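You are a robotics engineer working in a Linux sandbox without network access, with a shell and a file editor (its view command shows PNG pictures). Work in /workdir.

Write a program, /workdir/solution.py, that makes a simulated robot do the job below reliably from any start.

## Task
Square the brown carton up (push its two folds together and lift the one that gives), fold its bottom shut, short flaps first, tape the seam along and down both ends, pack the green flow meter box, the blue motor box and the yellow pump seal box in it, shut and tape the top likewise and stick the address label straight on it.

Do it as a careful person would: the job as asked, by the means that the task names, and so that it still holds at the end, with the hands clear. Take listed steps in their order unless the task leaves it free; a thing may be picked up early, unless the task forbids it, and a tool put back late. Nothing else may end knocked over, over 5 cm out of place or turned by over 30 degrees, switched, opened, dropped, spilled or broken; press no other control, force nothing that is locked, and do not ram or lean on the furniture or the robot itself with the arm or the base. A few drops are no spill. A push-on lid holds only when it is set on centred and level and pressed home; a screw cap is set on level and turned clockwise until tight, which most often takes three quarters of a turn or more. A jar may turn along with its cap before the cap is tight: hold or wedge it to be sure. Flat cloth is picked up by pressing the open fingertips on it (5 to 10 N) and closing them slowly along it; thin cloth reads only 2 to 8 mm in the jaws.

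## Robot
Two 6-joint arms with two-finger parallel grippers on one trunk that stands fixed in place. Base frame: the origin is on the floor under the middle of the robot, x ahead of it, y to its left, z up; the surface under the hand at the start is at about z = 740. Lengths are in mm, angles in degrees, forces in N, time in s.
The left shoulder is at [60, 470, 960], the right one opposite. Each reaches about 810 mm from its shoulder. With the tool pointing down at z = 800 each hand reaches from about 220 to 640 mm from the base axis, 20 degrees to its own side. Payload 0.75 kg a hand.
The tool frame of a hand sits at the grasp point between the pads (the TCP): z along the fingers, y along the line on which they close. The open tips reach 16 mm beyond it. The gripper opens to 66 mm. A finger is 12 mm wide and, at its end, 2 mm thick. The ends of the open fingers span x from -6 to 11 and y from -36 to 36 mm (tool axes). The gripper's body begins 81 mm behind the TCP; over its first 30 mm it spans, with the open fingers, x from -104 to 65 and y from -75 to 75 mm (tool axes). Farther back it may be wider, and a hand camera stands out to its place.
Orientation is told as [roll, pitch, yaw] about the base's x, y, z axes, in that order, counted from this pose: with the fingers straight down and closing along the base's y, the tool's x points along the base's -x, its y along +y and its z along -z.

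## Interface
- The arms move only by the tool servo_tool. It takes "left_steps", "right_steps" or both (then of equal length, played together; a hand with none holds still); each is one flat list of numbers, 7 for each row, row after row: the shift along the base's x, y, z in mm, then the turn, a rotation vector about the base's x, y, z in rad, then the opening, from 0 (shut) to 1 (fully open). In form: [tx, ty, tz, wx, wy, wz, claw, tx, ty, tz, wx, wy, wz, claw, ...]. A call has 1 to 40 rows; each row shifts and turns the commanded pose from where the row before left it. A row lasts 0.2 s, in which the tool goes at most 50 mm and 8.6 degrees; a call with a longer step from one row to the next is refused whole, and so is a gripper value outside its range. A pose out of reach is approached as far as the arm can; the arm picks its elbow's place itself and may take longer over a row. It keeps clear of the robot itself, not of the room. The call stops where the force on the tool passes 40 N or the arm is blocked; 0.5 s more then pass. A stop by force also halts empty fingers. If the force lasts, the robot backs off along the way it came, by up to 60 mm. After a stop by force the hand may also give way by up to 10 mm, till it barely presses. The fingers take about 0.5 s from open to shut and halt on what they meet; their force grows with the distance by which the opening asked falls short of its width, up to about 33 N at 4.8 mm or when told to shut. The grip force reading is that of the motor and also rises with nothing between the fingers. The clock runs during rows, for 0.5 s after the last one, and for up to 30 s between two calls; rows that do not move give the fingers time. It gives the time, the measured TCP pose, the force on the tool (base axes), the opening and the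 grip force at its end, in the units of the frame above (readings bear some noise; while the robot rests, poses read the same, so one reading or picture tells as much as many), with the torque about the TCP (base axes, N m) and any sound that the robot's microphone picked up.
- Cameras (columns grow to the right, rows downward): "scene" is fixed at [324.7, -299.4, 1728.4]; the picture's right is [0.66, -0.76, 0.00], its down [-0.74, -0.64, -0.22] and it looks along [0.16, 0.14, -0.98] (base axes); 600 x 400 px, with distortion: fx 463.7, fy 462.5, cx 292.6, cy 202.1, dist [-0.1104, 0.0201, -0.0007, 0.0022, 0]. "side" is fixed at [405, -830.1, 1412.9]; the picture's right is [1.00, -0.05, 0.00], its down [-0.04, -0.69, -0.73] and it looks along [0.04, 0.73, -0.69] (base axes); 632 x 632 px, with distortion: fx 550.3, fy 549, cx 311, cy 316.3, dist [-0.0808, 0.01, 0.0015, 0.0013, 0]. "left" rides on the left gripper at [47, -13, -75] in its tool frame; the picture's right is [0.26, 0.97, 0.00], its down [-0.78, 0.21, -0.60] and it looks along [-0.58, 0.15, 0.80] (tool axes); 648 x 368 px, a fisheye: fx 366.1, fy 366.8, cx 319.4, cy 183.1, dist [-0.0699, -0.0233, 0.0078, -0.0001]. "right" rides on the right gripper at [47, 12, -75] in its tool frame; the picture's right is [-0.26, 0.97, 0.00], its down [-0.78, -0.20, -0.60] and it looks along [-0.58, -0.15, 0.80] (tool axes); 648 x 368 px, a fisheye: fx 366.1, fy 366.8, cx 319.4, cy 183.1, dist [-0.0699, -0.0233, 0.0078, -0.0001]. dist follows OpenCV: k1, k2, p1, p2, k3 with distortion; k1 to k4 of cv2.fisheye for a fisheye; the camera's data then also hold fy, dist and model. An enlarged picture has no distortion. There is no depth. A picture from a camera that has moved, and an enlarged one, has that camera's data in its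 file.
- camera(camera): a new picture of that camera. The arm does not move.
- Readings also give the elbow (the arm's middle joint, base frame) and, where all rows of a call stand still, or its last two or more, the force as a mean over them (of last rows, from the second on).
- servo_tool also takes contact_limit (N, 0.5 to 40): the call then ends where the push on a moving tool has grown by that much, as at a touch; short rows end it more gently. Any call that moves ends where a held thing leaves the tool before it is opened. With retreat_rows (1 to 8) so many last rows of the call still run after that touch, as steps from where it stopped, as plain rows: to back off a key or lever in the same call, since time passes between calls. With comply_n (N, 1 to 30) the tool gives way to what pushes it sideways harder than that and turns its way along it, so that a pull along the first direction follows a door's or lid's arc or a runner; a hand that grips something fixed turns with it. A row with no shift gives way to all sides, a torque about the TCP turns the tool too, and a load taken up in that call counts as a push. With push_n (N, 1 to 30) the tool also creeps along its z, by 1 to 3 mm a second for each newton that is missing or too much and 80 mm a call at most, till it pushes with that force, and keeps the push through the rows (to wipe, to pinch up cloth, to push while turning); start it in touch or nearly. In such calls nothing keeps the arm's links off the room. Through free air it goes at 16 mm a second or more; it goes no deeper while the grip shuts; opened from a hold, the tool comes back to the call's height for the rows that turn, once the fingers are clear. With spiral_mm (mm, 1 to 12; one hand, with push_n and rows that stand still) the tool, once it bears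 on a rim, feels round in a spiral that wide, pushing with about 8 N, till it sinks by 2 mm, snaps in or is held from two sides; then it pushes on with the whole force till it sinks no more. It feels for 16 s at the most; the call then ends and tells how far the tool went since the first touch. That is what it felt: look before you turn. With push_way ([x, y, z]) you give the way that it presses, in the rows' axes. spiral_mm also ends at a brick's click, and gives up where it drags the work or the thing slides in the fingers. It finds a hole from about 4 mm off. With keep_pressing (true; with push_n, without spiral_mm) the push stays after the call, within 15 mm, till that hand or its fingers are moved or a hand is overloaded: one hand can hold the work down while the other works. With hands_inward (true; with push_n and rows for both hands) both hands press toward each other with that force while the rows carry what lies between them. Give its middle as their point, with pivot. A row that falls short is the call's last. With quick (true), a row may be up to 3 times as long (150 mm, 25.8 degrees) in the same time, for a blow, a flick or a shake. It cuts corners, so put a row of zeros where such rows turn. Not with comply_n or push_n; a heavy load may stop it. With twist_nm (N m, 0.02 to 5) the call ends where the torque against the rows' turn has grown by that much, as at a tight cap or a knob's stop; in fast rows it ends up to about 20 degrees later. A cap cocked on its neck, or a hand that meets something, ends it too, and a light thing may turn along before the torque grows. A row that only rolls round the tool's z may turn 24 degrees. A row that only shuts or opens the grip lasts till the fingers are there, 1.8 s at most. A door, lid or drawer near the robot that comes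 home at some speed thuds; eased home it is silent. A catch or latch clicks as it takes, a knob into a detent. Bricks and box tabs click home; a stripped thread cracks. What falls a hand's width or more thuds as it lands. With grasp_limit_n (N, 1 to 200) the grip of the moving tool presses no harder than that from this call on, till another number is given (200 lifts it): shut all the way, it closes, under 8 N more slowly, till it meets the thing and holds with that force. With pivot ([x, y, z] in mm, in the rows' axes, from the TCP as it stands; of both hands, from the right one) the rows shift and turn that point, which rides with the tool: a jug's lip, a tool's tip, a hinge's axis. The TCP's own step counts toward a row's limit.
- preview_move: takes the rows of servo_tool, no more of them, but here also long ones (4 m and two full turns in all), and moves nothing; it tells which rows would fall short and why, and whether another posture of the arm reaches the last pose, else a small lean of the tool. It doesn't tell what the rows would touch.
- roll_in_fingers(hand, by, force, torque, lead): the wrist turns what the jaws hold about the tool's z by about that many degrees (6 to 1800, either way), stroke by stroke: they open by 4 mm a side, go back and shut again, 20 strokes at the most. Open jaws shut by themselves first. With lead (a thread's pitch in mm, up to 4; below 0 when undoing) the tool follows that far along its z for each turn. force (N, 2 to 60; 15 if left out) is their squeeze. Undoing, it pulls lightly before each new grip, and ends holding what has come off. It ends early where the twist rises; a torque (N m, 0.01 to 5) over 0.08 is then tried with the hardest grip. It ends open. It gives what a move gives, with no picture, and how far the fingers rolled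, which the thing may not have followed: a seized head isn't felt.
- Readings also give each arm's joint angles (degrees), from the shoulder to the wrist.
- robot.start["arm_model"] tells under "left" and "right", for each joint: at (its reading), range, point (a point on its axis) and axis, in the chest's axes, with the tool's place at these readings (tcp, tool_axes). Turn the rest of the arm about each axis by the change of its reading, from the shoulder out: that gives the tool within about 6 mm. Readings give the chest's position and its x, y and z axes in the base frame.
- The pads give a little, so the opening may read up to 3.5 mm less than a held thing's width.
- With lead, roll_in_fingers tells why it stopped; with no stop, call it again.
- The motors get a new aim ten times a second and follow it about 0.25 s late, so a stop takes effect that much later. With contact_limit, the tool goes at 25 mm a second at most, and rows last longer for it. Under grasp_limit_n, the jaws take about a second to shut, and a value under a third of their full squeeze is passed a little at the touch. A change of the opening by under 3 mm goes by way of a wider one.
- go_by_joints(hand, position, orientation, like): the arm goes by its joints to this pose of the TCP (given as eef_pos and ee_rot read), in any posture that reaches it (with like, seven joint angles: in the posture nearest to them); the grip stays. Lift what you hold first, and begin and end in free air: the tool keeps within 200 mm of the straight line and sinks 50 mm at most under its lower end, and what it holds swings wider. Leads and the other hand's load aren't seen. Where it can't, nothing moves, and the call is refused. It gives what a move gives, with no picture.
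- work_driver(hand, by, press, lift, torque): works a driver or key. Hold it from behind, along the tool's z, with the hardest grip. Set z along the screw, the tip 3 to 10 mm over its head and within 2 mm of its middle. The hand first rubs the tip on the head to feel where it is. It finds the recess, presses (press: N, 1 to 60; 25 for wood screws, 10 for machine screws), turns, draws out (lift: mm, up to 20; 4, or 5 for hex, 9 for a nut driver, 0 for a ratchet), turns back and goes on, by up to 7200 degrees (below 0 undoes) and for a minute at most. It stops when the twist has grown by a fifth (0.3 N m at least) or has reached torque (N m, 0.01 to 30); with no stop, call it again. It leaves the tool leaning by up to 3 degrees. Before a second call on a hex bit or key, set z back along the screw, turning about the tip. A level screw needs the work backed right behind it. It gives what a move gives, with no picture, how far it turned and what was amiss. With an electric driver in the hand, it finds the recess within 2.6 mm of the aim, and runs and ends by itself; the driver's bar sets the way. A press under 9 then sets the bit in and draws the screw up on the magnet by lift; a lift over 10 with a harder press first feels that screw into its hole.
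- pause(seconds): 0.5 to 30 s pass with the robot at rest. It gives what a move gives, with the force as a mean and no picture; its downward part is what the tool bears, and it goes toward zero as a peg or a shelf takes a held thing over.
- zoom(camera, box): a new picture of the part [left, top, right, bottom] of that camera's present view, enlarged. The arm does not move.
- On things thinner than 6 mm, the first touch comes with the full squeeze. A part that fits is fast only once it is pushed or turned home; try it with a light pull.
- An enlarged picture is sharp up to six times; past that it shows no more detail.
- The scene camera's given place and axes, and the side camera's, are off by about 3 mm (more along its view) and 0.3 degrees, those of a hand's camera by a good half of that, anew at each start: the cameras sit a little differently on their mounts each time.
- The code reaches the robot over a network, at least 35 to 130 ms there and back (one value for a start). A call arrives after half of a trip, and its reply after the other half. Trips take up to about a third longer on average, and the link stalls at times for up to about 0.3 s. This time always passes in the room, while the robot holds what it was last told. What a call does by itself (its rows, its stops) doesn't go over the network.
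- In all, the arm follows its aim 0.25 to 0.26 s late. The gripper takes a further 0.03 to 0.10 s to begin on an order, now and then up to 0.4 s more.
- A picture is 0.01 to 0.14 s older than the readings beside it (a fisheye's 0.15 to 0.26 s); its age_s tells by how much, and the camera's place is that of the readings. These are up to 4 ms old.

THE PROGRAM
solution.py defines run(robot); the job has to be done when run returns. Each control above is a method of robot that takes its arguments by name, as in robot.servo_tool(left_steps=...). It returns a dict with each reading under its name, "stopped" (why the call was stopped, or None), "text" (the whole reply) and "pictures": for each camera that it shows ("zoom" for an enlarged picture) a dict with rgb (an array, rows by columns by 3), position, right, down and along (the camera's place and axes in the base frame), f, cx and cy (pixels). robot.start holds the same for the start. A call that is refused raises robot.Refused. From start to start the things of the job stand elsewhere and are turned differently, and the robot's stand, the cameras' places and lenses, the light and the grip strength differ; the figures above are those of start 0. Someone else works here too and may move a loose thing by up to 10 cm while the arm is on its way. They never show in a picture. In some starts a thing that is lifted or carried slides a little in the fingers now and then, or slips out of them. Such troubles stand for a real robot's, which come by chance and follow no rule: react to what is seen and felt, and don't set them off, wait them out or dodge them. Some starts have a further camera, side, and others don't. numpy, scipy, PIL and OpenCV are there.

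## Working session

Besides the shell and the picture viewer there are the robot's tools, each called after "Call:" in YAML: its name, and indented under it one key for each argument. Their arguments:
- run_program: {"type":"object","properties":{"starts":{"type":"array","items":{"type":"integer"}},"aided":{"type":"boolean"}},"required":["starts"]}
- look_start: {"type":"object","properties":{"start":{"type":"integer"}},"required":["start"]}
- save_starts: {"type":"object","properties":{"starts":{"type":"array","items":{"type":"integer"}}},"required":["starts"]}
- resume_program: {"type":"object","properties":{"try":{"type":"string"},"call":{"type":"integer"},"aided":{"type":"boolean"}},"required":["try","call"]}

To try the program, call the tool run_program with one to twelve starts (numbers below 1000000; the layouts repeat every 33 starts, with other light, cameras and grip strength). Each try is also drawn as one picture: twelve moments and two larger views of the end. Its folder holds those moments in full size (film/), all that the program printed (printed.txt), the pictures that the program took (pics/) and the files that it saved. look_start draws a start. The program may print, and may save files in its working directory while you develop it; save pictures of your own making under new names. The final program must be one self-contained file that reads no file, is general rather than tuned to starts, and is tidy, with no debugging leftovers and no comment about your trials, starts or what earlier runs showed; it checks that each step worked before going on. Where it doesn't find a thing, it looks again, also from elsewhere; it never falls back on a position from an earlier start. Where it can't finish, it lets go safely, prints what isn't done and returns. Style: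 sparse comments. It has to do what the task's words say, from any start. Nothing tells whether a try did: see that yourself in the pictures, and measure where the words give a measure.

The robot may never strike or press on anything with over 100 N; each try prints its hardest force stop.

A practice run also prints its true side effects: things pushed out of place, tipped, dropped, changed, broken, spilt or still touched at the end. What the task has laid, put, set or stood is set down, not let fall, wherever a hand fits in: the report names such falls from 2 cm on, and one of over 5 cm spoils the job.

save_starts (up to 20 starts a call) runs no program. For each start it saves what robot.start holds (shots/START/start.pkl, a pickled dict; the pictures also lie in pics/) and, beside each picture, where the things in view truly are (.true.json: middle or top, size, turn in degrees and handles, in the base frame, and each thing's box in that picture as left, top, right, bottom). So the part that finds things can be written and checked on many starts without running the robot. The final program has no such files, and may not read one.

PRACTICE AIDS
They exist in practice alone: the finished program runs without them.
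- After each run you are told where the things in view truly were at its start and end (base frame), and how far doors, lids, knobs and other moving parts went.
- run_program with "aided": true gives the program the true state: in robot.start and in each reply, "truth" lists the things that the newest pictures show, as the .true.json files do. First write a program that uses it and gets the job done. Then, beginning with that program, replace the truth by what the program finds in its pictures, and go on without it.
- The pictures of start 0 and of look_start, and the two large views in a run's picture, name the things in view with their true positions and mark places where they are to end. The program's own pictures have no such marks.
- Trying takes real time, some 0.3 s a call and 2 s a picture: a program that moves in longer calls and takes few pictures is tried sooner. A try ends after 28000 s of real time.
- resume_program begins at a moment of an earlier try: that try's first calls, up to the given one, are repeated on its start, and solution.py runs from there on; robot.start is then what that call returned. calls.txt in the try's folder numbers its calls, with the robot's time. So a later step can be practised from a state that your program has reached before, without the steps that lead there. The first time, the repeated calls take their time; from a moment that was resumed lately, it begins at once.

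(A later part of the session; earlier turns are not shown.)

Call:
resume_program:
  try: "066_start27"
  call: 108
  aided: true

```text
start 27: the program ran to its end; ended at 329 s after 104 calls; force stops 0; side effects: pk carton right bottom is still touched; pk gun is still touched; pk carton front bottom is still touched; picture: runs/067_start27/film.png
truly, at the start (base frame, mm): brown carton middle [480.0, -80.0, 742.0], turned -90.0 degrees; green flow meter box middle [431.0, 215.0, 759.0], turned 76.0 degrees; brown carton inside top [435.0, -80.0, 823.0], turned -90.0 degrees; blue motor box middle [554.0, 81.0, 760.0], turned 123.0 degrees; yellow pump seal box middle [335.0, 253.0, 754.0], turned -42.0 degrees; address label middle [568.0, 210.0, 815.0], turned -90.0 degrees; brown carton left bottom flap middle [393.0, -55.0, 748.0], turned to 0.0 degrees (shut 90.0, open 0.0); brown carton front bottom flap middle [389.0, -80.0, 742.0], turned to 0.0 degrees (shut 90.0, open 0.0); brown carton back bottom flap middle [389.0, -240.0, 751.0], turned to 0.0 degrees (shut 90.0, open 0.0); label feeder middle [601.0, 210.0, 777.0], turned -90.0 degrees; brown carton right bottom flap middle [393.0, -265.0, 745.0], turned to -0.0 degrees (shut 90.0, open 0.0); brown carton left wall middle [480.0, -55.0, 748.0], turned to 2.0 degrees (shut 90.0, open 0.0); brown carton back wall middle [480.0, -240.0, 751.0], turned to 178.0 degrees (shut 90.0, open 0.0); brown carton right wall middle [480.0, -265.0, 745.0], turned to 2.0 degrees (shut 90.0, open 0.0); brown carton left top flap middle [567.0, -55.0, 748.0], turned to 0.0 degrees (shut 90.0, open 0.0); brown carton front top flap middle [571.0, -80.0, 742.0], turned to 0.0 degrees (shut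 90.0, open 0.0)
truly, at the end (base frame, mm): brown carton middle [405.0, -248.0, 946.0], turned 25.0 degrees; green flow meter box middle [431.0, 215.0, 759.0], turned 76.0 degrees; brown carton inside top [372.0, -177.0, 895.0], turned 25.0 degrees; blue motor box middle [554.0, 81.0, 760.0], turned 123.0 degrees; yellow pump seal box middle [335.0, 253.0, 754.0], turned -42.0 degrees; address label middle [568.0, 210.0, 815.0], turned -90.0 degrees; brown carton right bottom flap middle [435.0, -147.0, 894.0], turned to 93.5 degrees (shut 90.0, open 0.0); red tape gun middle [24.0, -57.0, 1044.0], turned -11.0 degrees; brown carton right wall middle [488.0, -166.0, 874.0], turned to 87.6 degrees (shut 90.0, open 0.0); brown carton front bottom flap middle [369.0, -171.0, 965.0], turned to 35.2 degrees (shut 90.0, open 0.0); brown carton back bottom flap middle [344.0, -101.0, 845.0], turned to -1.3 degrees (shut 90.0, open 0.0); brown carton back wall middle [378.0, -175.0, 802.0], turned to 92.4 degrees (shut 90.0, open 0.0); brown carton left bottom flap middle [314.0, -202.0, 898.0], turned to 88.5 degrees (shut 90.0, open 0.0); brown carton right top flap middle [520.0, -236.0, 832.0], turned to 1.4 degrees (shut 90.0, open 0.0); brown carton left wall middle [295.0, -257.0, 874.0], turned to 87.6 degrees (shut 90.0, open 0.0); brown carton back top flap middle [412.0, -248.0, 760.0], turned to 1.7 degrees (shut 90.0, open 0.0)
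truly, parts that move: brown carton left bottom flap turns from 90 (shut) to 0 (open) degrees: 0 at the start, 0 to 141 on the way, 88.5 at the end; brown carton front bottom flap turns from 90 (shut) to 0 (open) degrees: 0 at the start, -1.7 to 88.3 on the way, 35.2 at the end; brown carton back bottom flap turns from 90 (shut) to 0 (open) degrees: 0 at the start, -6.9 to 6.9 on the way, -1.3 at the end; brown carton right bottom flap turns from 90 (shut) to 0 (open) degrees: -0 at the start, -0 to 139.9 on the way, 93.5 at the end; brown carton left wall turns from 90 (shut) to 0 (open) degrees: 2 at the start, 2 to 135 on the way, 87.6 at the end; brown carton back wall turns from 90 (shut) to 0 (open) degrees: 178 at the start, 45 to 178 on the way, 92.4 at the end; brown carton right wall turns from 90 (shut) to 0 (open) degrees: 2 at the start, 2 to 135 on the way, 87.6 at the end; brown carton left top flap turns from 90 (shut) to 0 (open) degrees: 0 at the start, 0 to 0 on the way, -0 at the end
tape1 Trouble('the tape does not come off the gun') [1680]
```

```bash
cd /workdir; W=190 ./rl 067 27 'fold_longs|tape|gun|MARK' | sed -E 's/ r[0-9]+ w0//g; s/ t90//; s/lw=8[0-9] //' | tail -n +12
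```

```text
#138 220s fold_longs:1495 L 384 -96 999 e -0 -0 4 f11 F -1 -2 -4 | c 398 -128 871 y148 fb=40 lb=90 rb=90 
#139 223s fold_longs:1496 L 432 -3 984 e -1 1 0 r0 w66 f4 | c 398 -127 871 y148 fb=17 lb=90 rb=90 
#140 224s fold_longs:1499 L 425 -16 979 e -3 -1 -3 r1 w66 f15 F -1 -1 -1 | c 398 -127 871 y148 fb=18 lb=90 rb=90 
#141 225s fold_longs:1499 L 419 -24 977 e 1 4 -7 r1 w66 f15 F -1 -2 -4 | c 396 -129 872 y148 bt=3 fb=23 lb=90 rb=90 
#142 226s fold_longs:1499 L 413 -33 971 e 4 7 -8 r1 w66 f15 F -1 -2 -5 | c 394 -134 871 y148 bb=6 bt=7 fb=27 lb=90 rb=90 
#143 227s fold_longs:1499 L 408 -41 964 e 5 8 -4 r1 w66 f17 F -1 -1 -5 | c 393 -136 871 y148 bb=7 bt=9 fb=37 lb=90 rb=90 
#144 228s fold_longs:1500 R 381 -157 1050 e -2 -2 -1 r0 w66 f6 | c 380 -160 871 y153 fb=17 lb=88 rb=86 
#145 230s fold_longs:1501 L 400 -55 931 e -8 7 -24 r3 w66 f5 F -1 -1 -9 | c 374 -174 871 y155 fb=17 lb=88 rb=85 
#146 232s fold_longs:1502 R 360 -238 999 e 1 1 3 f6 | c 374 -174 872 y155 fb=17 lb=88 rb=84 
#147 233s fold_longs:1504 L 400 -55 931 e -11 6 -27 r4 w66 f5 F -1 -1 -9 | R 370 -222 999 e -0 1 -2 f10 F 1 1 0 | c 374 -176 872 y155 fb=17 lb=88 rb=83 
#148 234s fold_longs:1504 L 400 -55 931 e -25 -3 -27 r4 w66 f12 F -2 -4 -9 | R 377 -211 1000 e -2 3 -4 f10 F 2 4 -2 | c 366 -184 871 y159 fb=17 lb=88 rb=83 
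#149 235s fold_longs:1504 L 400 -55 931 e -27 -5 -26 r4 w66 f10 F -3 -4 -9 | R 384 -199 997 e -2 3 -5 f10 F 3 4 -3 | c 364 -186 871 y160 fb=17 lb=88 rb=83 
#150 236s fold_longs:1504 L 400 -55 931 e -24 -3 -26 r4 w66 f15 F -2 -3 -9 | R 392 -186 989 e -3 2 -8 f9 F 2 3 -4 | c 364 -186 871 y160 fb=17 lb=88 rb=83 
#151 237s fold_longs:1504 L 400 -55 931 e -19 -1 -26 r4 w66 f7 F -2 -3 -9 | R 399 -175 978 e -4 -1 -10 f10 F 2 3 -5 | c 364 -186 871 y160 fb=17 lb=88 rb=83 
#152 238s fold_longs:1504 L 400 -55 931 e -12 4 -26 r4 w66 f3 F -1 -1 -9 | R 405 -167 962 e -5 -2 -10 f9 F 1 1 -5 | c 364 -186 871 y160 fb=17 lb=88 rb=83 
#153 239s fold_longs:1504 L 400 -55 931 e -5 9 -27 r4 w66 f5 F 0 0 -9 | R 408 -162 943 e -9 -5 -16 f5 F 0 0 -8 | c 364 -186 871 y160 fb=17 lb=93 rb=83 
#155 245s fold_longs:1506 L 439 7 1018 e 1 1 -2 r0 w66 f5 | R 366 -227 1037 e -0 -1 -2 f10 | c 364 -186 871 y159 fb=17 lb=88 rb=83 
MARK shut1 159 t 251
#160 255s take_gun:1596 R 458 -541 857 e 1 -0 1 r1 w66 f9 | c 364 -186 871 y159 fb=17 lb=88 rb=83 
#163 258s take_gun:1601 R 459 -541 817 e -2 -0 -1 r0 w66 f4 | c 364 -186 871 y159 lb=88 rb=83 
#164 258s take_gun:1602 R 459 -541 807 e -0 1 1 r0 w66 f4 | c 364 -186 871 y159 lb=88 rb=83 
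#165 259s take_gun:1603 R 459 -541 767 e -0 0 0 r0 w66 f4 | c 364 -186 871 y159 lb=88 rb=83 
#166 261s take_gun:1604 R 459 -541 767 e -1 -0 -1 r1 w22 f3 | c 364 -186 871 y159 lb=88 rb=83 
#167 262s take_gun:1614 R 459 -541 797 e -1 -0 -2 r1 w22 f12 | c 364 -186 871 y159 lb=88 rb=83 
#168 264s take_gun:1615 R 459 -541 917 e -1 -0 -1 r1 w22 f11 | c 364 -186 871 y159 fb=17 lb=88 rb=83 
#171 274s tape:1654 R 515 -239 1175 e -1 2 -0 r0 w22 f15 | c 364 -186 871 y159 fb=17 lb=88 rb=83 
#174 281s tape:1657 L 319 -160 1017 e -3 -0 2 r0 w66 f23 | c 364 -186 871 y159 fb=17 lb=88 rb=83 
#175 281s tape:1658 L 319 -160 997 e 1 -0 4 r0 w66 f24 | c 366 -184 871 y159 fb=17 lb=88 rb=83 
#176 282s tape:1658 L 319 -160 997 e 1 -0 4 r1 w66 f23 | c 366 -184 871 y159 fb=17 lb=88 rb=83 
#177 283s tape:1658 L 319 -160 997 e 0 1 3 r0 w66 f11 | c 366 -182 872 y160 fb=18 lb=88 rb=83 
#178 285s tape:1659 L 319 -160 942 e -9 3 -24 r3 w37 f14 F 0 0 -10 | c 378 -120 871 y163 bb=-6 fb=83 lb=90 rb=116 
#179 286s tape:1660 R 501 -233 1065 e 0 -2 1 r0 w22 f2 | c 378 -120 871 y164 bb=-6 fb=84 lb=90 rb=116 
#182 287s tape:1662 R 489 -231 1065 e -0 1 -1 r1 w22 f15 | c 378 -120 871 y164 bb=-6 fb=84 lb=90 rb=116 
#183 289s tape:1665 R 472 -225 1065 e -2 -0 1 r5 w22 f17 F -4 1 0 | c 377 -120 872 y164 bb=-6 fb=85 lb=90 rb=117 
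#184 290s tape:1665 R 472 -225 1095 e -3 1 -1 r5 w22 f14 F -4 1 0 | c 376 -120 872 y164 bb=-6 fb=85 lb=90 rb=118 
#185 291s tape:1665 R 472 -225 1115 e -3 0 -1 r6 w22 f13 F -4 1 0 | c 376 -120 873 y164 bb=-6 fb=85 lb=90 rb=118 
#186 292s tape:1665 R 465 -222 1124 e -4 3 -3 r5 w22 f14 F -3 1 -2 | c 376 -120 873 y164 bb=-6 fb=85 lb=90 rb=118 
#187 293s tape:1665 R 455 -218 1126 e -3 0 -8 r3 w22 f14 F -2 1 -4 | c 378 -119 872 y164 bb=-6 fb=85 lb=90 rb=118 
#188 295s tape:1665 R 428 -208 1126 e 4 -8 -4 r2 w23 f16 F -2 1 -4 | c 376 -120 872 y164 bb=-6 fb=86 lb=90 rb=119 
#189 296s tape:1665 R 400 -198 1126 e 7 -10 -2 r2 w24 f16 F -2 1 -4 | c 370 -120 876 y164 bb=-6 fb=88 lb=90 rb=121 
#190 299s tape:1666 L 372 -20 982 e -1 -1 -11 r1 w38 f15 | c 410 -70 871 y117 fb=46 lb=98 lw=92 rb=89 
#191 302s tape:1668 R 320 -168 1120 e -1 -2 2 r4 w22 f10 F -2 1 -4 | c 396 -71 872 y107 t91 bb=-3 fb=45 lb=96 rb=86 
#192 305s tape:1668 R 250 -142 1111 e -2 -2 3 r4 w22 f9 F -2 1 -4 | c 384 -70 878 y91 t95 bb=-7 bt=2 fb=45 lb=95 rb=85 
#193 307s tape:1668 R 191 -120 1102 e -4 1 -5 r5 w22 f6 F -2 1 -4 | c 376 -91 893 y68 t111 bb=-2 bt=3 fb=44 lb=102 rb=84 
#194 310s tape:1669 L 421 -145 961 e -0 2 3 r0 w30 f22 | c 360 -189 893 y19 t122 fb=39 ft=2 lb=100 rb=85 
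#195 311s tape:1670 L 421 -145 941 e -2 3 -12 r2 w30 f9 F 0 0 -9 | c 364 -190 888 y21 t125 bt=8 fb=41 ft=2 lb=89 rb=135 
#196 312s tape:1673 R 173 -113 1099 e -4 -0 -11 r5 w22 f6 F -2 1 -3 | c 392 -212 876 y26 t151 fb=35 lb=88 rb=94 
#197 314s tape:1673 R 135 -99 1084 e -2 -0 -3 r1 w22 f11 F -1 0 0 | c 392 -212 875 y26 t151 fb=35 lb=88 rb=94 
#198 315s tape:1673 R 126 -95 1061 e -2 0 -0 r2 w22 f2 | c 392 -212 875 y26 t151 fb=35 lb=88 rb=94 
#199 316s tape:1673 R 137 -99 1057 e 10 -4 2 r7 w22 f14 F 4 -1 0 | c 392 -212 875 y26 t151 fb=35 lb=88 rb=94 
#200 317s tape:1673 R 137 -99 1037 e 10 -4 -1 r7 w22 f4 F 4 -1 0 | c 392 -212 874 y26 t151 fb=35 lb=88 rb=94 
#201 319s tape:1673 R 137 -99 1017 e 10 -4 -1 r7 w22 f3 F 4 -1 0 | c 392 -212 874 y25 t151 fb=35 lb=88 rb=94 
#202 320s tape:1676 R 130 -97 1042 e 1 -2 1 r2 w22 f12 | c 392 -211 874 y25 t151 fb=35 lb=88 rb=94 
#203 321s tape:1676 R 112 -90 1049 e 0 -1 -1 r2 w22 f11 | c 392 -211 874 y25 t151 fb=35 lb=88 rb=94 
#204 322s tape:1676 R 93 -83 1055 e 0 -1 -2 r2 w22 f10 | c 392 -211 874 y25 t151 fb=35 lb=88 rb=94 
#205 323s tape:1676 R 74 -76 1062 e 0 -1 -2 r2 w22 f10 | c 392 -211 874 y25 t151 fb=35 lb=88 rb=94 
#206 324s tape:1676 R 56 -69 1067 e 0 -0 -2 r2 w22 f11 | c 392 -211 874 y25 t151 fb=35 lb=88 rb=94 
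#207 326s tape:1676 R 37 -62 1067 e 0 -0 -1 r2 w22 f11 | c 392 -211 874 y25 t151 fb=35 lb=88 rb=94 
#208 327s tape:1676 R 18 -55 1067 e -1 -1 -1 r2 w22 f11 | c 392 -211 874 y25 t151 fb=35 lb=88 rb=94 
#209 328s tape:1676 R -1 -48 1067 e -0 -0 -1 r2 w22 f11 | c 392 -211 874 y25 t151 fb=35 lb=88 rb=94 
#210 329s tape:1676 R -19 -41 1067 e 0 -1 -0 r2 w22 f11 | c 392 -212 874 y25 t151 fb=35 lb=88 rb=94 
  File "/workdir/main.py", line 1680, in tape
    raise Trouble("the tape does not come off the gun")
main.Trouble: the tape does not come off the gun
```

```bash
cd /workdir && ls && wc -l src/*.py
```

```text
__pycache__
chk.py
dev.py
devsol.py
dry.py
eng.py
ex.py
exp_gun.py
exp_long.py
exp_overbend.py
exp_pop.py
exp_pop2.py
fitk.py
lay.pkl
lib.py
log.pkl
main.py
mk
mklay.py
pics
py
rl
runs
sh.py
shots
solution.py
src
st
start0
stats.py
stop.txt
t1.py
t10.py
t2.py
t3.py
t4.py
t5.py
t6.py
t7.py
t8.py
t9.py
tab.py
v
  142 src/a_geometry.py
  266 src/b_arms.py
  176 src/c_sight.py
  148 src/d_things.py
  158 src/e_eyes.py
  241 src/f_boxes.py
  251 src/g_flat.py
  180 src/h_flaps.py
  146 src/i_tape.py
   68 src/j_job.py
 1776 total
```

```bash
cd /workdir && cat src/a_geometry.py src/b_arms.py
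```

```text
"""Squares, tapes, packs, shuts and labels the carton. Millimetres, degrees and newtons throughout."""
import copy
import itertools
import re
from collections import namedtuple

import cv2
import numpy as np

X, Y, Z = np.eye(3)
NONE = np.zeros(3)
HANDS = ("left", "right")
TABLE = 740.0


class Trouble(Exception):
    pass


# ---------------------------------------------------------------- geometry

def vec(*v):
    return np.array(v, float)


def norm(v):
    return float(np.linalg.norm(v))


def unit(v):
    return v / norm(v)


def sin(a):
    return np.sin(np.radians(a))


def cos(a):
    return np.cos(np.radians(a))


def wrap(a, period=360):
    return (a + period / 2) % period - period / 2


def heading(v):
    return float(np.degrees(np.arctan2(v[1], v[0])))


def spin(v):
    return cv2.Rodrigues(np.radians(v))[0]


def turn(axis, angle):
    return spin(unit(axis) * angle)


def between(R0, R1):
    return np.degrees(cv2.Rodrigues(R1 @ R0.T)[0].ravel())


def axes(z, y):
    z = unit(z)
    y = unit(y - z * (y @ z))
    return np.column_stack([np.cross(y, z), y, z])


def down(head, tilt=0, roll=0):
    """The tool's axes with the fingers down, leaning by tilt so that they point toward the heading."""
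    return turn(Z, head) @ turn(Y, -tilt) @ turn(Z, roll) @ np.diag([-1.0, 1, -1])


class Pose:
    def __init__(self, p, R=np.eye(3)):
        self.p, self.R = np.array(p, float), R
        self.u, self.v, self.w = R.T

    def __call__(self, u, v=0, w=0):
        return self.p + self.R @ (u, v, w)

    def __matmul__(self, other):
        return Pose(self(*other.p), self.R @ other.R)

    def __add__(self, shift):
        return Pose(self.p + shift, self.R)

    def __sub__(self, shift):
        return Pose(self.p - shift, self.R)

    @property
    def yaw(self):
        return heading(self.u)

    def inverse(self):
        return Pose(-self.p @ self.R, self.R.T)

    def world(self, points):
        return points @ self.R.T + self.p

    def local(self, points):
        return (points - self.p) @ self.R

    def toward(self, other, t):
        return Pose(self.p + (other.p - self.p) * t, spin(between(self.R, other.R) * t) @ self.R)


def level(x, y, z, yaw):
    return Pose((x, y, z), turn(Z, yaw))


def nudge(x):
    return Pose(x[:3], spin(x[3:6]))


def cuboid(size, middle=NONE):
    face = vec([-1, -1, 1], [1, -1, 1], [1, 1, 1], [-1, 1, 1])
    return np.array([np.roll(face * (1, 1, s), k, 1) for k in range(3) for s in (1, -1)]) * size / 2 + middle


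def frustum(low, high, n):
    """Points through the solid between two rectangles, each given as (x0, x1, y0, y1, z)."""
    return np.array([(x, y, r[4]) for r in np.linspace(low, high, n[2])
                     for x in np.linspace(r[0], r[1], n[0]) for y in np.linspace(r[2], r[3], n[1])])


class Block:
    def __init__(self, pose, size):
        self.pose, self.size = pose, np.array(size, float)

    def gap(self, points):
        d = np.abs(self.pose.local(points)) - self.size / 2
        return float((np.linalg.norm(np.maximum(d, 0), axis=-1) + np.minimum(d.max(-1), 0)).min())

    def points(self):
        a, b, c = self.size / 2
        n = np.clip(self.size // 25 + 2, 2, 12).astype(int)
        return self.pose.world(frustum((-a, a, -b, b, -c), (-a, a, -b, b, c), n))


def clearance(points, blocks):
    return min((b.gap(points) for b in blocks), default=1e3)


# ---------------------------------------------------------------- the arms

UPPER, ELBOW_SET, FORE, HAND, TIP, JAW = 305.9, 11.31, 300.0, 199.7, 16.0, 66.0
REACH = 599.0
LIMITS = vec([-172, -101, 6, -172, -102, -172], [172, 68, 174, 172, 123, 172])
STIFFNESS = vec(70, 250, 180, 28, 45, 6.5) * np.pi / 180     # N m per degree
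FRICTION = vec(0.27, 0.66, 0.5, 0.22, 0.15, 0.36)            # degrees by which a joint trails
SAG = vec(0, 3.3, 1.3, 5.3, 3.5, 0)                          # degrees per metre of lever
REST = vec(-25, -18, 112, 0, 80, 0)
BODY = [frustum((-22, 28, -76, 76, -78), (-22, 28, -76, 76, -110), (3, 8, 2)),
        frustum((28, 62, -28, 28, -74), (28, 62, -28, 28, -96), (2, 3, 2)),
        frustum((-119, -66, -27, 27, -92), (-119, -22, -27, 27, -138), (4, 3, 3)),
        frustum((-35, 35, -35, 35, -110), (-35, 35, -35, 35, -225), (3, 3, 5))]

Aim = namedtuple("Aim", "pose width force", defaults=(None, NONE))


def tips(point, R, width=None, force=NONE):
    return Aim(Pose(point - TIP * R[:, 2], R), width, force)


def series(steps):
    return {hand: [step[hand] for step in steps] for hand in steps[0]}


def fingers(width):
    w = width / 2
    one = frustum((-6, 6, w, w + 2, TIP), (-28, 28, w, w + 30, -56), (3, 2, 7))
    return [one, one * (1, -1, 1)]


def reading(reply, hand):
    roll, pitch, yaw = reply[hand + "_ee_rot"]
    return Pose(reply[hand + "_eef_pos"], turn(Z, yaw) @ turn(Y, pitch) @ turn(X, roll) @ down(0))


class Arm:
    """One arm. Its true joint angles differ from the read ones by a bias and a flex, both found from pictures."""

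    def __init__(self, hand, reply):
        self.hand, self.side = hand, 1 if hand == "right" else -1
        self.shoulder = vec(*reply["arm_model"][hand]["point"][1]) + reply["chest position"]
        self.error, self.way = np.zeros(10), np.zeros(6)
        self.take_up()
        self.read(reply)
        self.lens = self.told.inverse() @ camera_pose(reply["pictures"][hand])
        self.opening = self.width
        self.anchor()

    def take_up(self, points=np.zeros((0, 3)), weight=0.0, nose=NONE):
        """Notes what the hand holds: points through it, its weight, and the point with which it presses."""
        self.carried, self.weight, self.nose = points, weight, nose

    def read(self, reply):
        self.told = reading(reply, self.hand)
        self.q = np.delete(vec(*reply[self.hand + "_joint angles"]), 2)
        self.width = reply[self.hand + "_width"]

    def chain(self, q):
        """The tool's pose, and a point and the axis of each joint."""
        waist = turn(Z, self.side * q[0])
        elbow = self.shoulder + waist @ (sin(q[1] + ELBOW_SET), 0, cos(q[1] + ELBOW_SET)) * UPPER
        fore = waist @ turn(Y, q[1] + q[2]) @ turn(Z, self.side * q[3])
        wrist = elbow + fore[:, 2] * FORE
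        R = fore @ turn(Y, q[4]) @ turn(Z, self.side * q[5])
        return (Pose(wrist + R[:, 2] * HAND, R), vec(self.shoulder, self.shoulder, elbow, wrist, wrist, wrist),
                vec(Z * self.side, waist[:, 1], waist[:, 1], fore[:, 2] * self.side, fore[:, 1], R[:, 2] * self.side))

    def fk(self, q):
        return self.chain(q)[0]

    def stretch(self, pose):
        return norm(pose(0, 0, -HAND) - self.shoulder)

    def ik(self, pose, bend=1):
        """Joint angles with the wrist bent the given way, or None."""
        w = pose(0, 0, -HAND) - self.shoulder
        d = norm(w)
        if not 150 < d < REACH + 3:
            return None
        lift = 90 - np.degrees(np.arcsin(w[2] / d))
        upper = lift - np.degrees(np.arccos((UPPER ** 2 + d * d - FORE ** 2) / (2 * UPPER * d))) - ELBOW_SET
        fore = lift + np.degrees(np.arccos((FORE ** 2 + d * d - UPPER ** 2) / (2 * FORE * d)))
        M = (turn(Z, heading(w)) @ turn(Y, fore)).T @ pose.R
        q = vec(self.side * heading(w), upper, fore - upper, self.side * heading(bend * M[:, 2]),
                bend * np.degrees(np.arccos(np.clip(M[2, 2], -1, 1))),
                self.side * heading(bend * M[2] * (-1, 1, 1)))
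        return q if self.slack(q) > 0 else None

    def slack(self, q):
        """How far the joints are from their ends and the wrist from straight."""
        read = q - self.error[:6]
        return min((read - LIMITS[0]).min(), (LIMITS[1] - read).min(), read[4] * np.sign(q[4]) - 5)

    def lean(self, pose, limit=REACH - 6):
        """The pose, tilted away from the shoulder as far as the reach needs."""
        axis = np.cross(pose.p - self.shoulder, Z)
        for angle in range(0, 70, 2):
            leaning = Pose(pose.p, turn(axis, angle) @ pose.R)
            if self.stretch(leaning) < limit:
                break
        return leaning

    def levers(self, q):
        pose, points, axis = self.chain(q)
        elbow, wrist, hand = points[2], points[3], pose(0, 0, 90 - HAND)
        masses = vec(hand, (elbow + wrist + hand) / 3, (wrist + hand) / 2, hand, hand, hand)
        return (np.cross(masses - points, -Z) * axis).sum(1) / 1000

    def bias(self, levers, error=None):
        error = self.error if error is None else error
        return error[:6] + np.r_[0, error[6:10], 0] * (levers - (0, 0.3, 0.2, 0, 0, 0))

    @property
    def actual(self):
        return self.q + self.bias(self.levers(self.q))

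    @property
    def pose(self):
        return self.fk(self.actual) @ self.fk(self.q).inverse() @ self.told

    @property
    def tip(self):
        return self.pose(0, 0, TIP)

    def cloud(self, width=None):
        return np.vstack(BODY + fingers(self.opening if width is None else width) + [self.carried])

    def give(self, q, force):
        """How far the joints' commands lie from q while the tool is there and exerts the force, friction aside."""
        (pose, points, axis), levers = self.chain(q), self.levers(q)
        moment = np.cross(pose(*self.nose) - points, force) + np.cross(pose(*self.nose / 3) - points, Z * self.weight)
        torque = (moment * axis).sum(1) / 1000
        return torque / STIFFNESS - SAG * levers - self.bias(levers)

    def anchor(self):
        """At rest in free air the readings tell where the command stands."""
        self.joints, self.force = self.actual, NONE
        self.drive = self.joints + self.give(self.joints, NONE)
        self.sent = self.fk(self.drive + FRICTION * self.way)

    def command(self, q, force):
        drive = q + self.give(q, force)
        self.way = np.clip(self.way + (drive - self.drive) / 0.08, -1, 1)
        self.joints, self.force, self.drive = q, force, drive
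        return self.fk(drive + FRICTION * self.way)

    @property
    def goal(self):
        return self.fk(self.joints)


class Arms:
    def __init__(self, robot):
        self.robot = robot
        self.left, self.right = (Arm(hand, robot.start) for hand in HANDS)
        self.both = (self.left, self.right)
        self.heard = ""

    def take(self, reply):
        for arm in self.both:
            arm.read(reply)
        self.heard += " ".join(re.findall(r"heard.*", reply["text"]))
        return reply

    def wait(self, seconds):
        self.take(self.robot.pause(seconds=seconds))

    def play(self, tracks, **options):
        """Runs lists of (joints, width, force), an entry to a row. False if the call was stopped."""
        poses = {arm: [arm.sent] + [arm.command(q, force) for q, _, force in track] for arm, track in tracks.items()}
        rows = {arm: [] for arm in tracks}
        for i in range(len(next(iter(tracks.values())))):
            steps = {arm: (P[i + 1].p - P[i].p, between(P[i].R, P[i + 1].R)) for arm, P in poses.items()}
            n = int(max(max(norm(shift) / 49.5, norm(angle) / 8.5) for shift, angle in steps.values())) + 1
            for arm, (shift, angle) in steps.items():
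                rows[arm] += [np.r_[shift / n, np.radians(angle) / n, np.clip(tracks[arm][i][1] / JAW, 0, 1)]] * n
        for first in range(0, len(next(iter(rows.values()))), 40):
            steps = {arm.hand + "_steps": np.ravel(r[first:first + 40]).tolist() for arm, r in rows.items()}
            stopped = self.take(self.robot.servo_tool(**steps, **options))["stopped"]
            if stopped:
                found = re.search(r"row (\d+)", stopped)
                for arm, r in rows.items():
                    self.halted(arm, r[:first + (int(found[1]) if found else 1)], "row's line" in stopped)
                if "as was asked" not in stopped:
                    raise Trouble("the %s" % stopped.split(";")[0].replace("stopped", "arm stopped", 1))
                return False
        for arm in tracks:
            arm.sent, arm.opening = poses[arm][-1], tracks[arm][-1][1]
        return True

    @staticmethod
    def halted(arm, rows, on_line):
        sent = arm.sent
        for row in rows:
            sent = Pose(sent.p + row[:3], spin(np.degrees(row[3:6])) @ sent.R)
        line = rows[-1][:3]
        arm.anchor()
        arm.opening = rows[-1][6] * JAW
        arm.sent = sent + line * ((arm.told.p - sent.p) @ line) / (line @ line + 1e-9) if on_line else arm.told

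    def move(self, left=None, right=None, speed=120, rate=36, **options):
        """Takes each hand along straight lines through its aims. Lists for two hands are played together."""
        ways = {arm: way if isinstance(way, list) else [way] for arm, way in zip(self.both, (left, right)) if way}
        last = {arm: Aim(arm.goal, arm.opening, arm.force) for arm in ways}
        tracks = {arm: [] for arm in ways}
        for i in range(max(map(len, ways.values()))):
            aims = {arm: way[min(i, len(way) - 1)] for arm, way in ways.items()}
            n = int(max(max(norm(a.pose.p - last[arm].pose.p) / speed, norm(a.force - last[arm].force) / 25,
                            norm(between(last[arm].pose.R, a.pose.R)) / rate) for arm, a in aims.items()) * 5) + 1
            for arm, aim in aims.items():
                was = last[arm]
                last[arm] = aim = aim._replace(width=was.width if aim.width is None else aim.width)
                for t in np.arange(1, n + 1) / n:
                    q = arm.ik(arm.lean(was.pose.toward(aim.pose, t), REACH), np.sign(arm.joints[4]))
                    if q is None or np.abs(q - (tracks[arm][-1][0] if tracks[arm] else arm.joints)).max() > 60:
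                        raise Trouble("the %s hand cannot reach %s" % (arm.hand, aim.pose.p.round()))
                    tracks[arm].append((q, aim.width, was.force + (aim.force - was.force) * t))
        return self.play(tracks, **options)

    def go(self, arm, way, **options):
        return self.move(**{arm.hand: way}, **options)

    def glide(self, left=None, right=None, within=None, **options):
        """A move that ends in free air; with a tolerance, what is left of the error is taken out."""
        ways = {arm: way for arm, way in zip(self.both, (left, right)) if way}
        for _ in range(3):
            self.move(**{arm.hand: way for arm, way in ways.items()}, **options)
            goals = {arm: arm.goal for arm in ways}
            for arm in ways:
                arm.anchor()
            ways = {arm: Aim(g) for arm, g in goals.items() if within and norm(g.p - arm.pose.p) > within}
            if not ways:
                break

    def fly(self, arm, way, **options):
        self.glide(**{arm.hand: way}, **options)

    def sweep(self, routes, speed=210, rate=38):
        """Takes arms through lists of joint angles, in free air."""
        tracks = {arm: [] for arm in routes}
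        for arm, route in routes.items():
            for q0, q1 in zip([arm.joints] + route, route):
                P = [arm.fk(q) for q in np.linspace(q0, q1, 6)]
                n = int(25 * max(max(norm(b.p - a.p) / speed, norm(between(a.R, b.R)) / rate)
                                 for a, b in zip(P, P[1:]))) + 1
                tracks[arm] += [(q, arm.opening, NONE) for q in np.linspace(q0, q1, n + 1)[1:]]
        n = max(map(len, tracks.values())) + 1
        self.play({arm: track + track[-1:] * (n - len(track)) for arm, track in tracks.items()})
        for arm in routes:
            arm.anchor()

    def hop(self, arm, q):
        """Goes to the joint angles through the straight wrist, which the servo does not cross."""
        arm.way = np.sign(q - arm.joints)
        pose = arm.command(q, NONE)
        R = pose.R @ down(0)
        angles = [heading(R[2, :0:-1]), -float(np.degrees(np.arcsin(R[2, 0]))), heading(R[:, 0])]
        self.take(self.robot.go_by_joints(hand=arm.hand, position=pose.p.tolist(), orientation=angles,
                                          like=np.insert(q, 2, 0).tolist()))
        arm.anchor()

    def grip(self, arm, width):
        self.play({arm: [(arm.joints, width, arm.force)] * 2})
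        return arm.width
```

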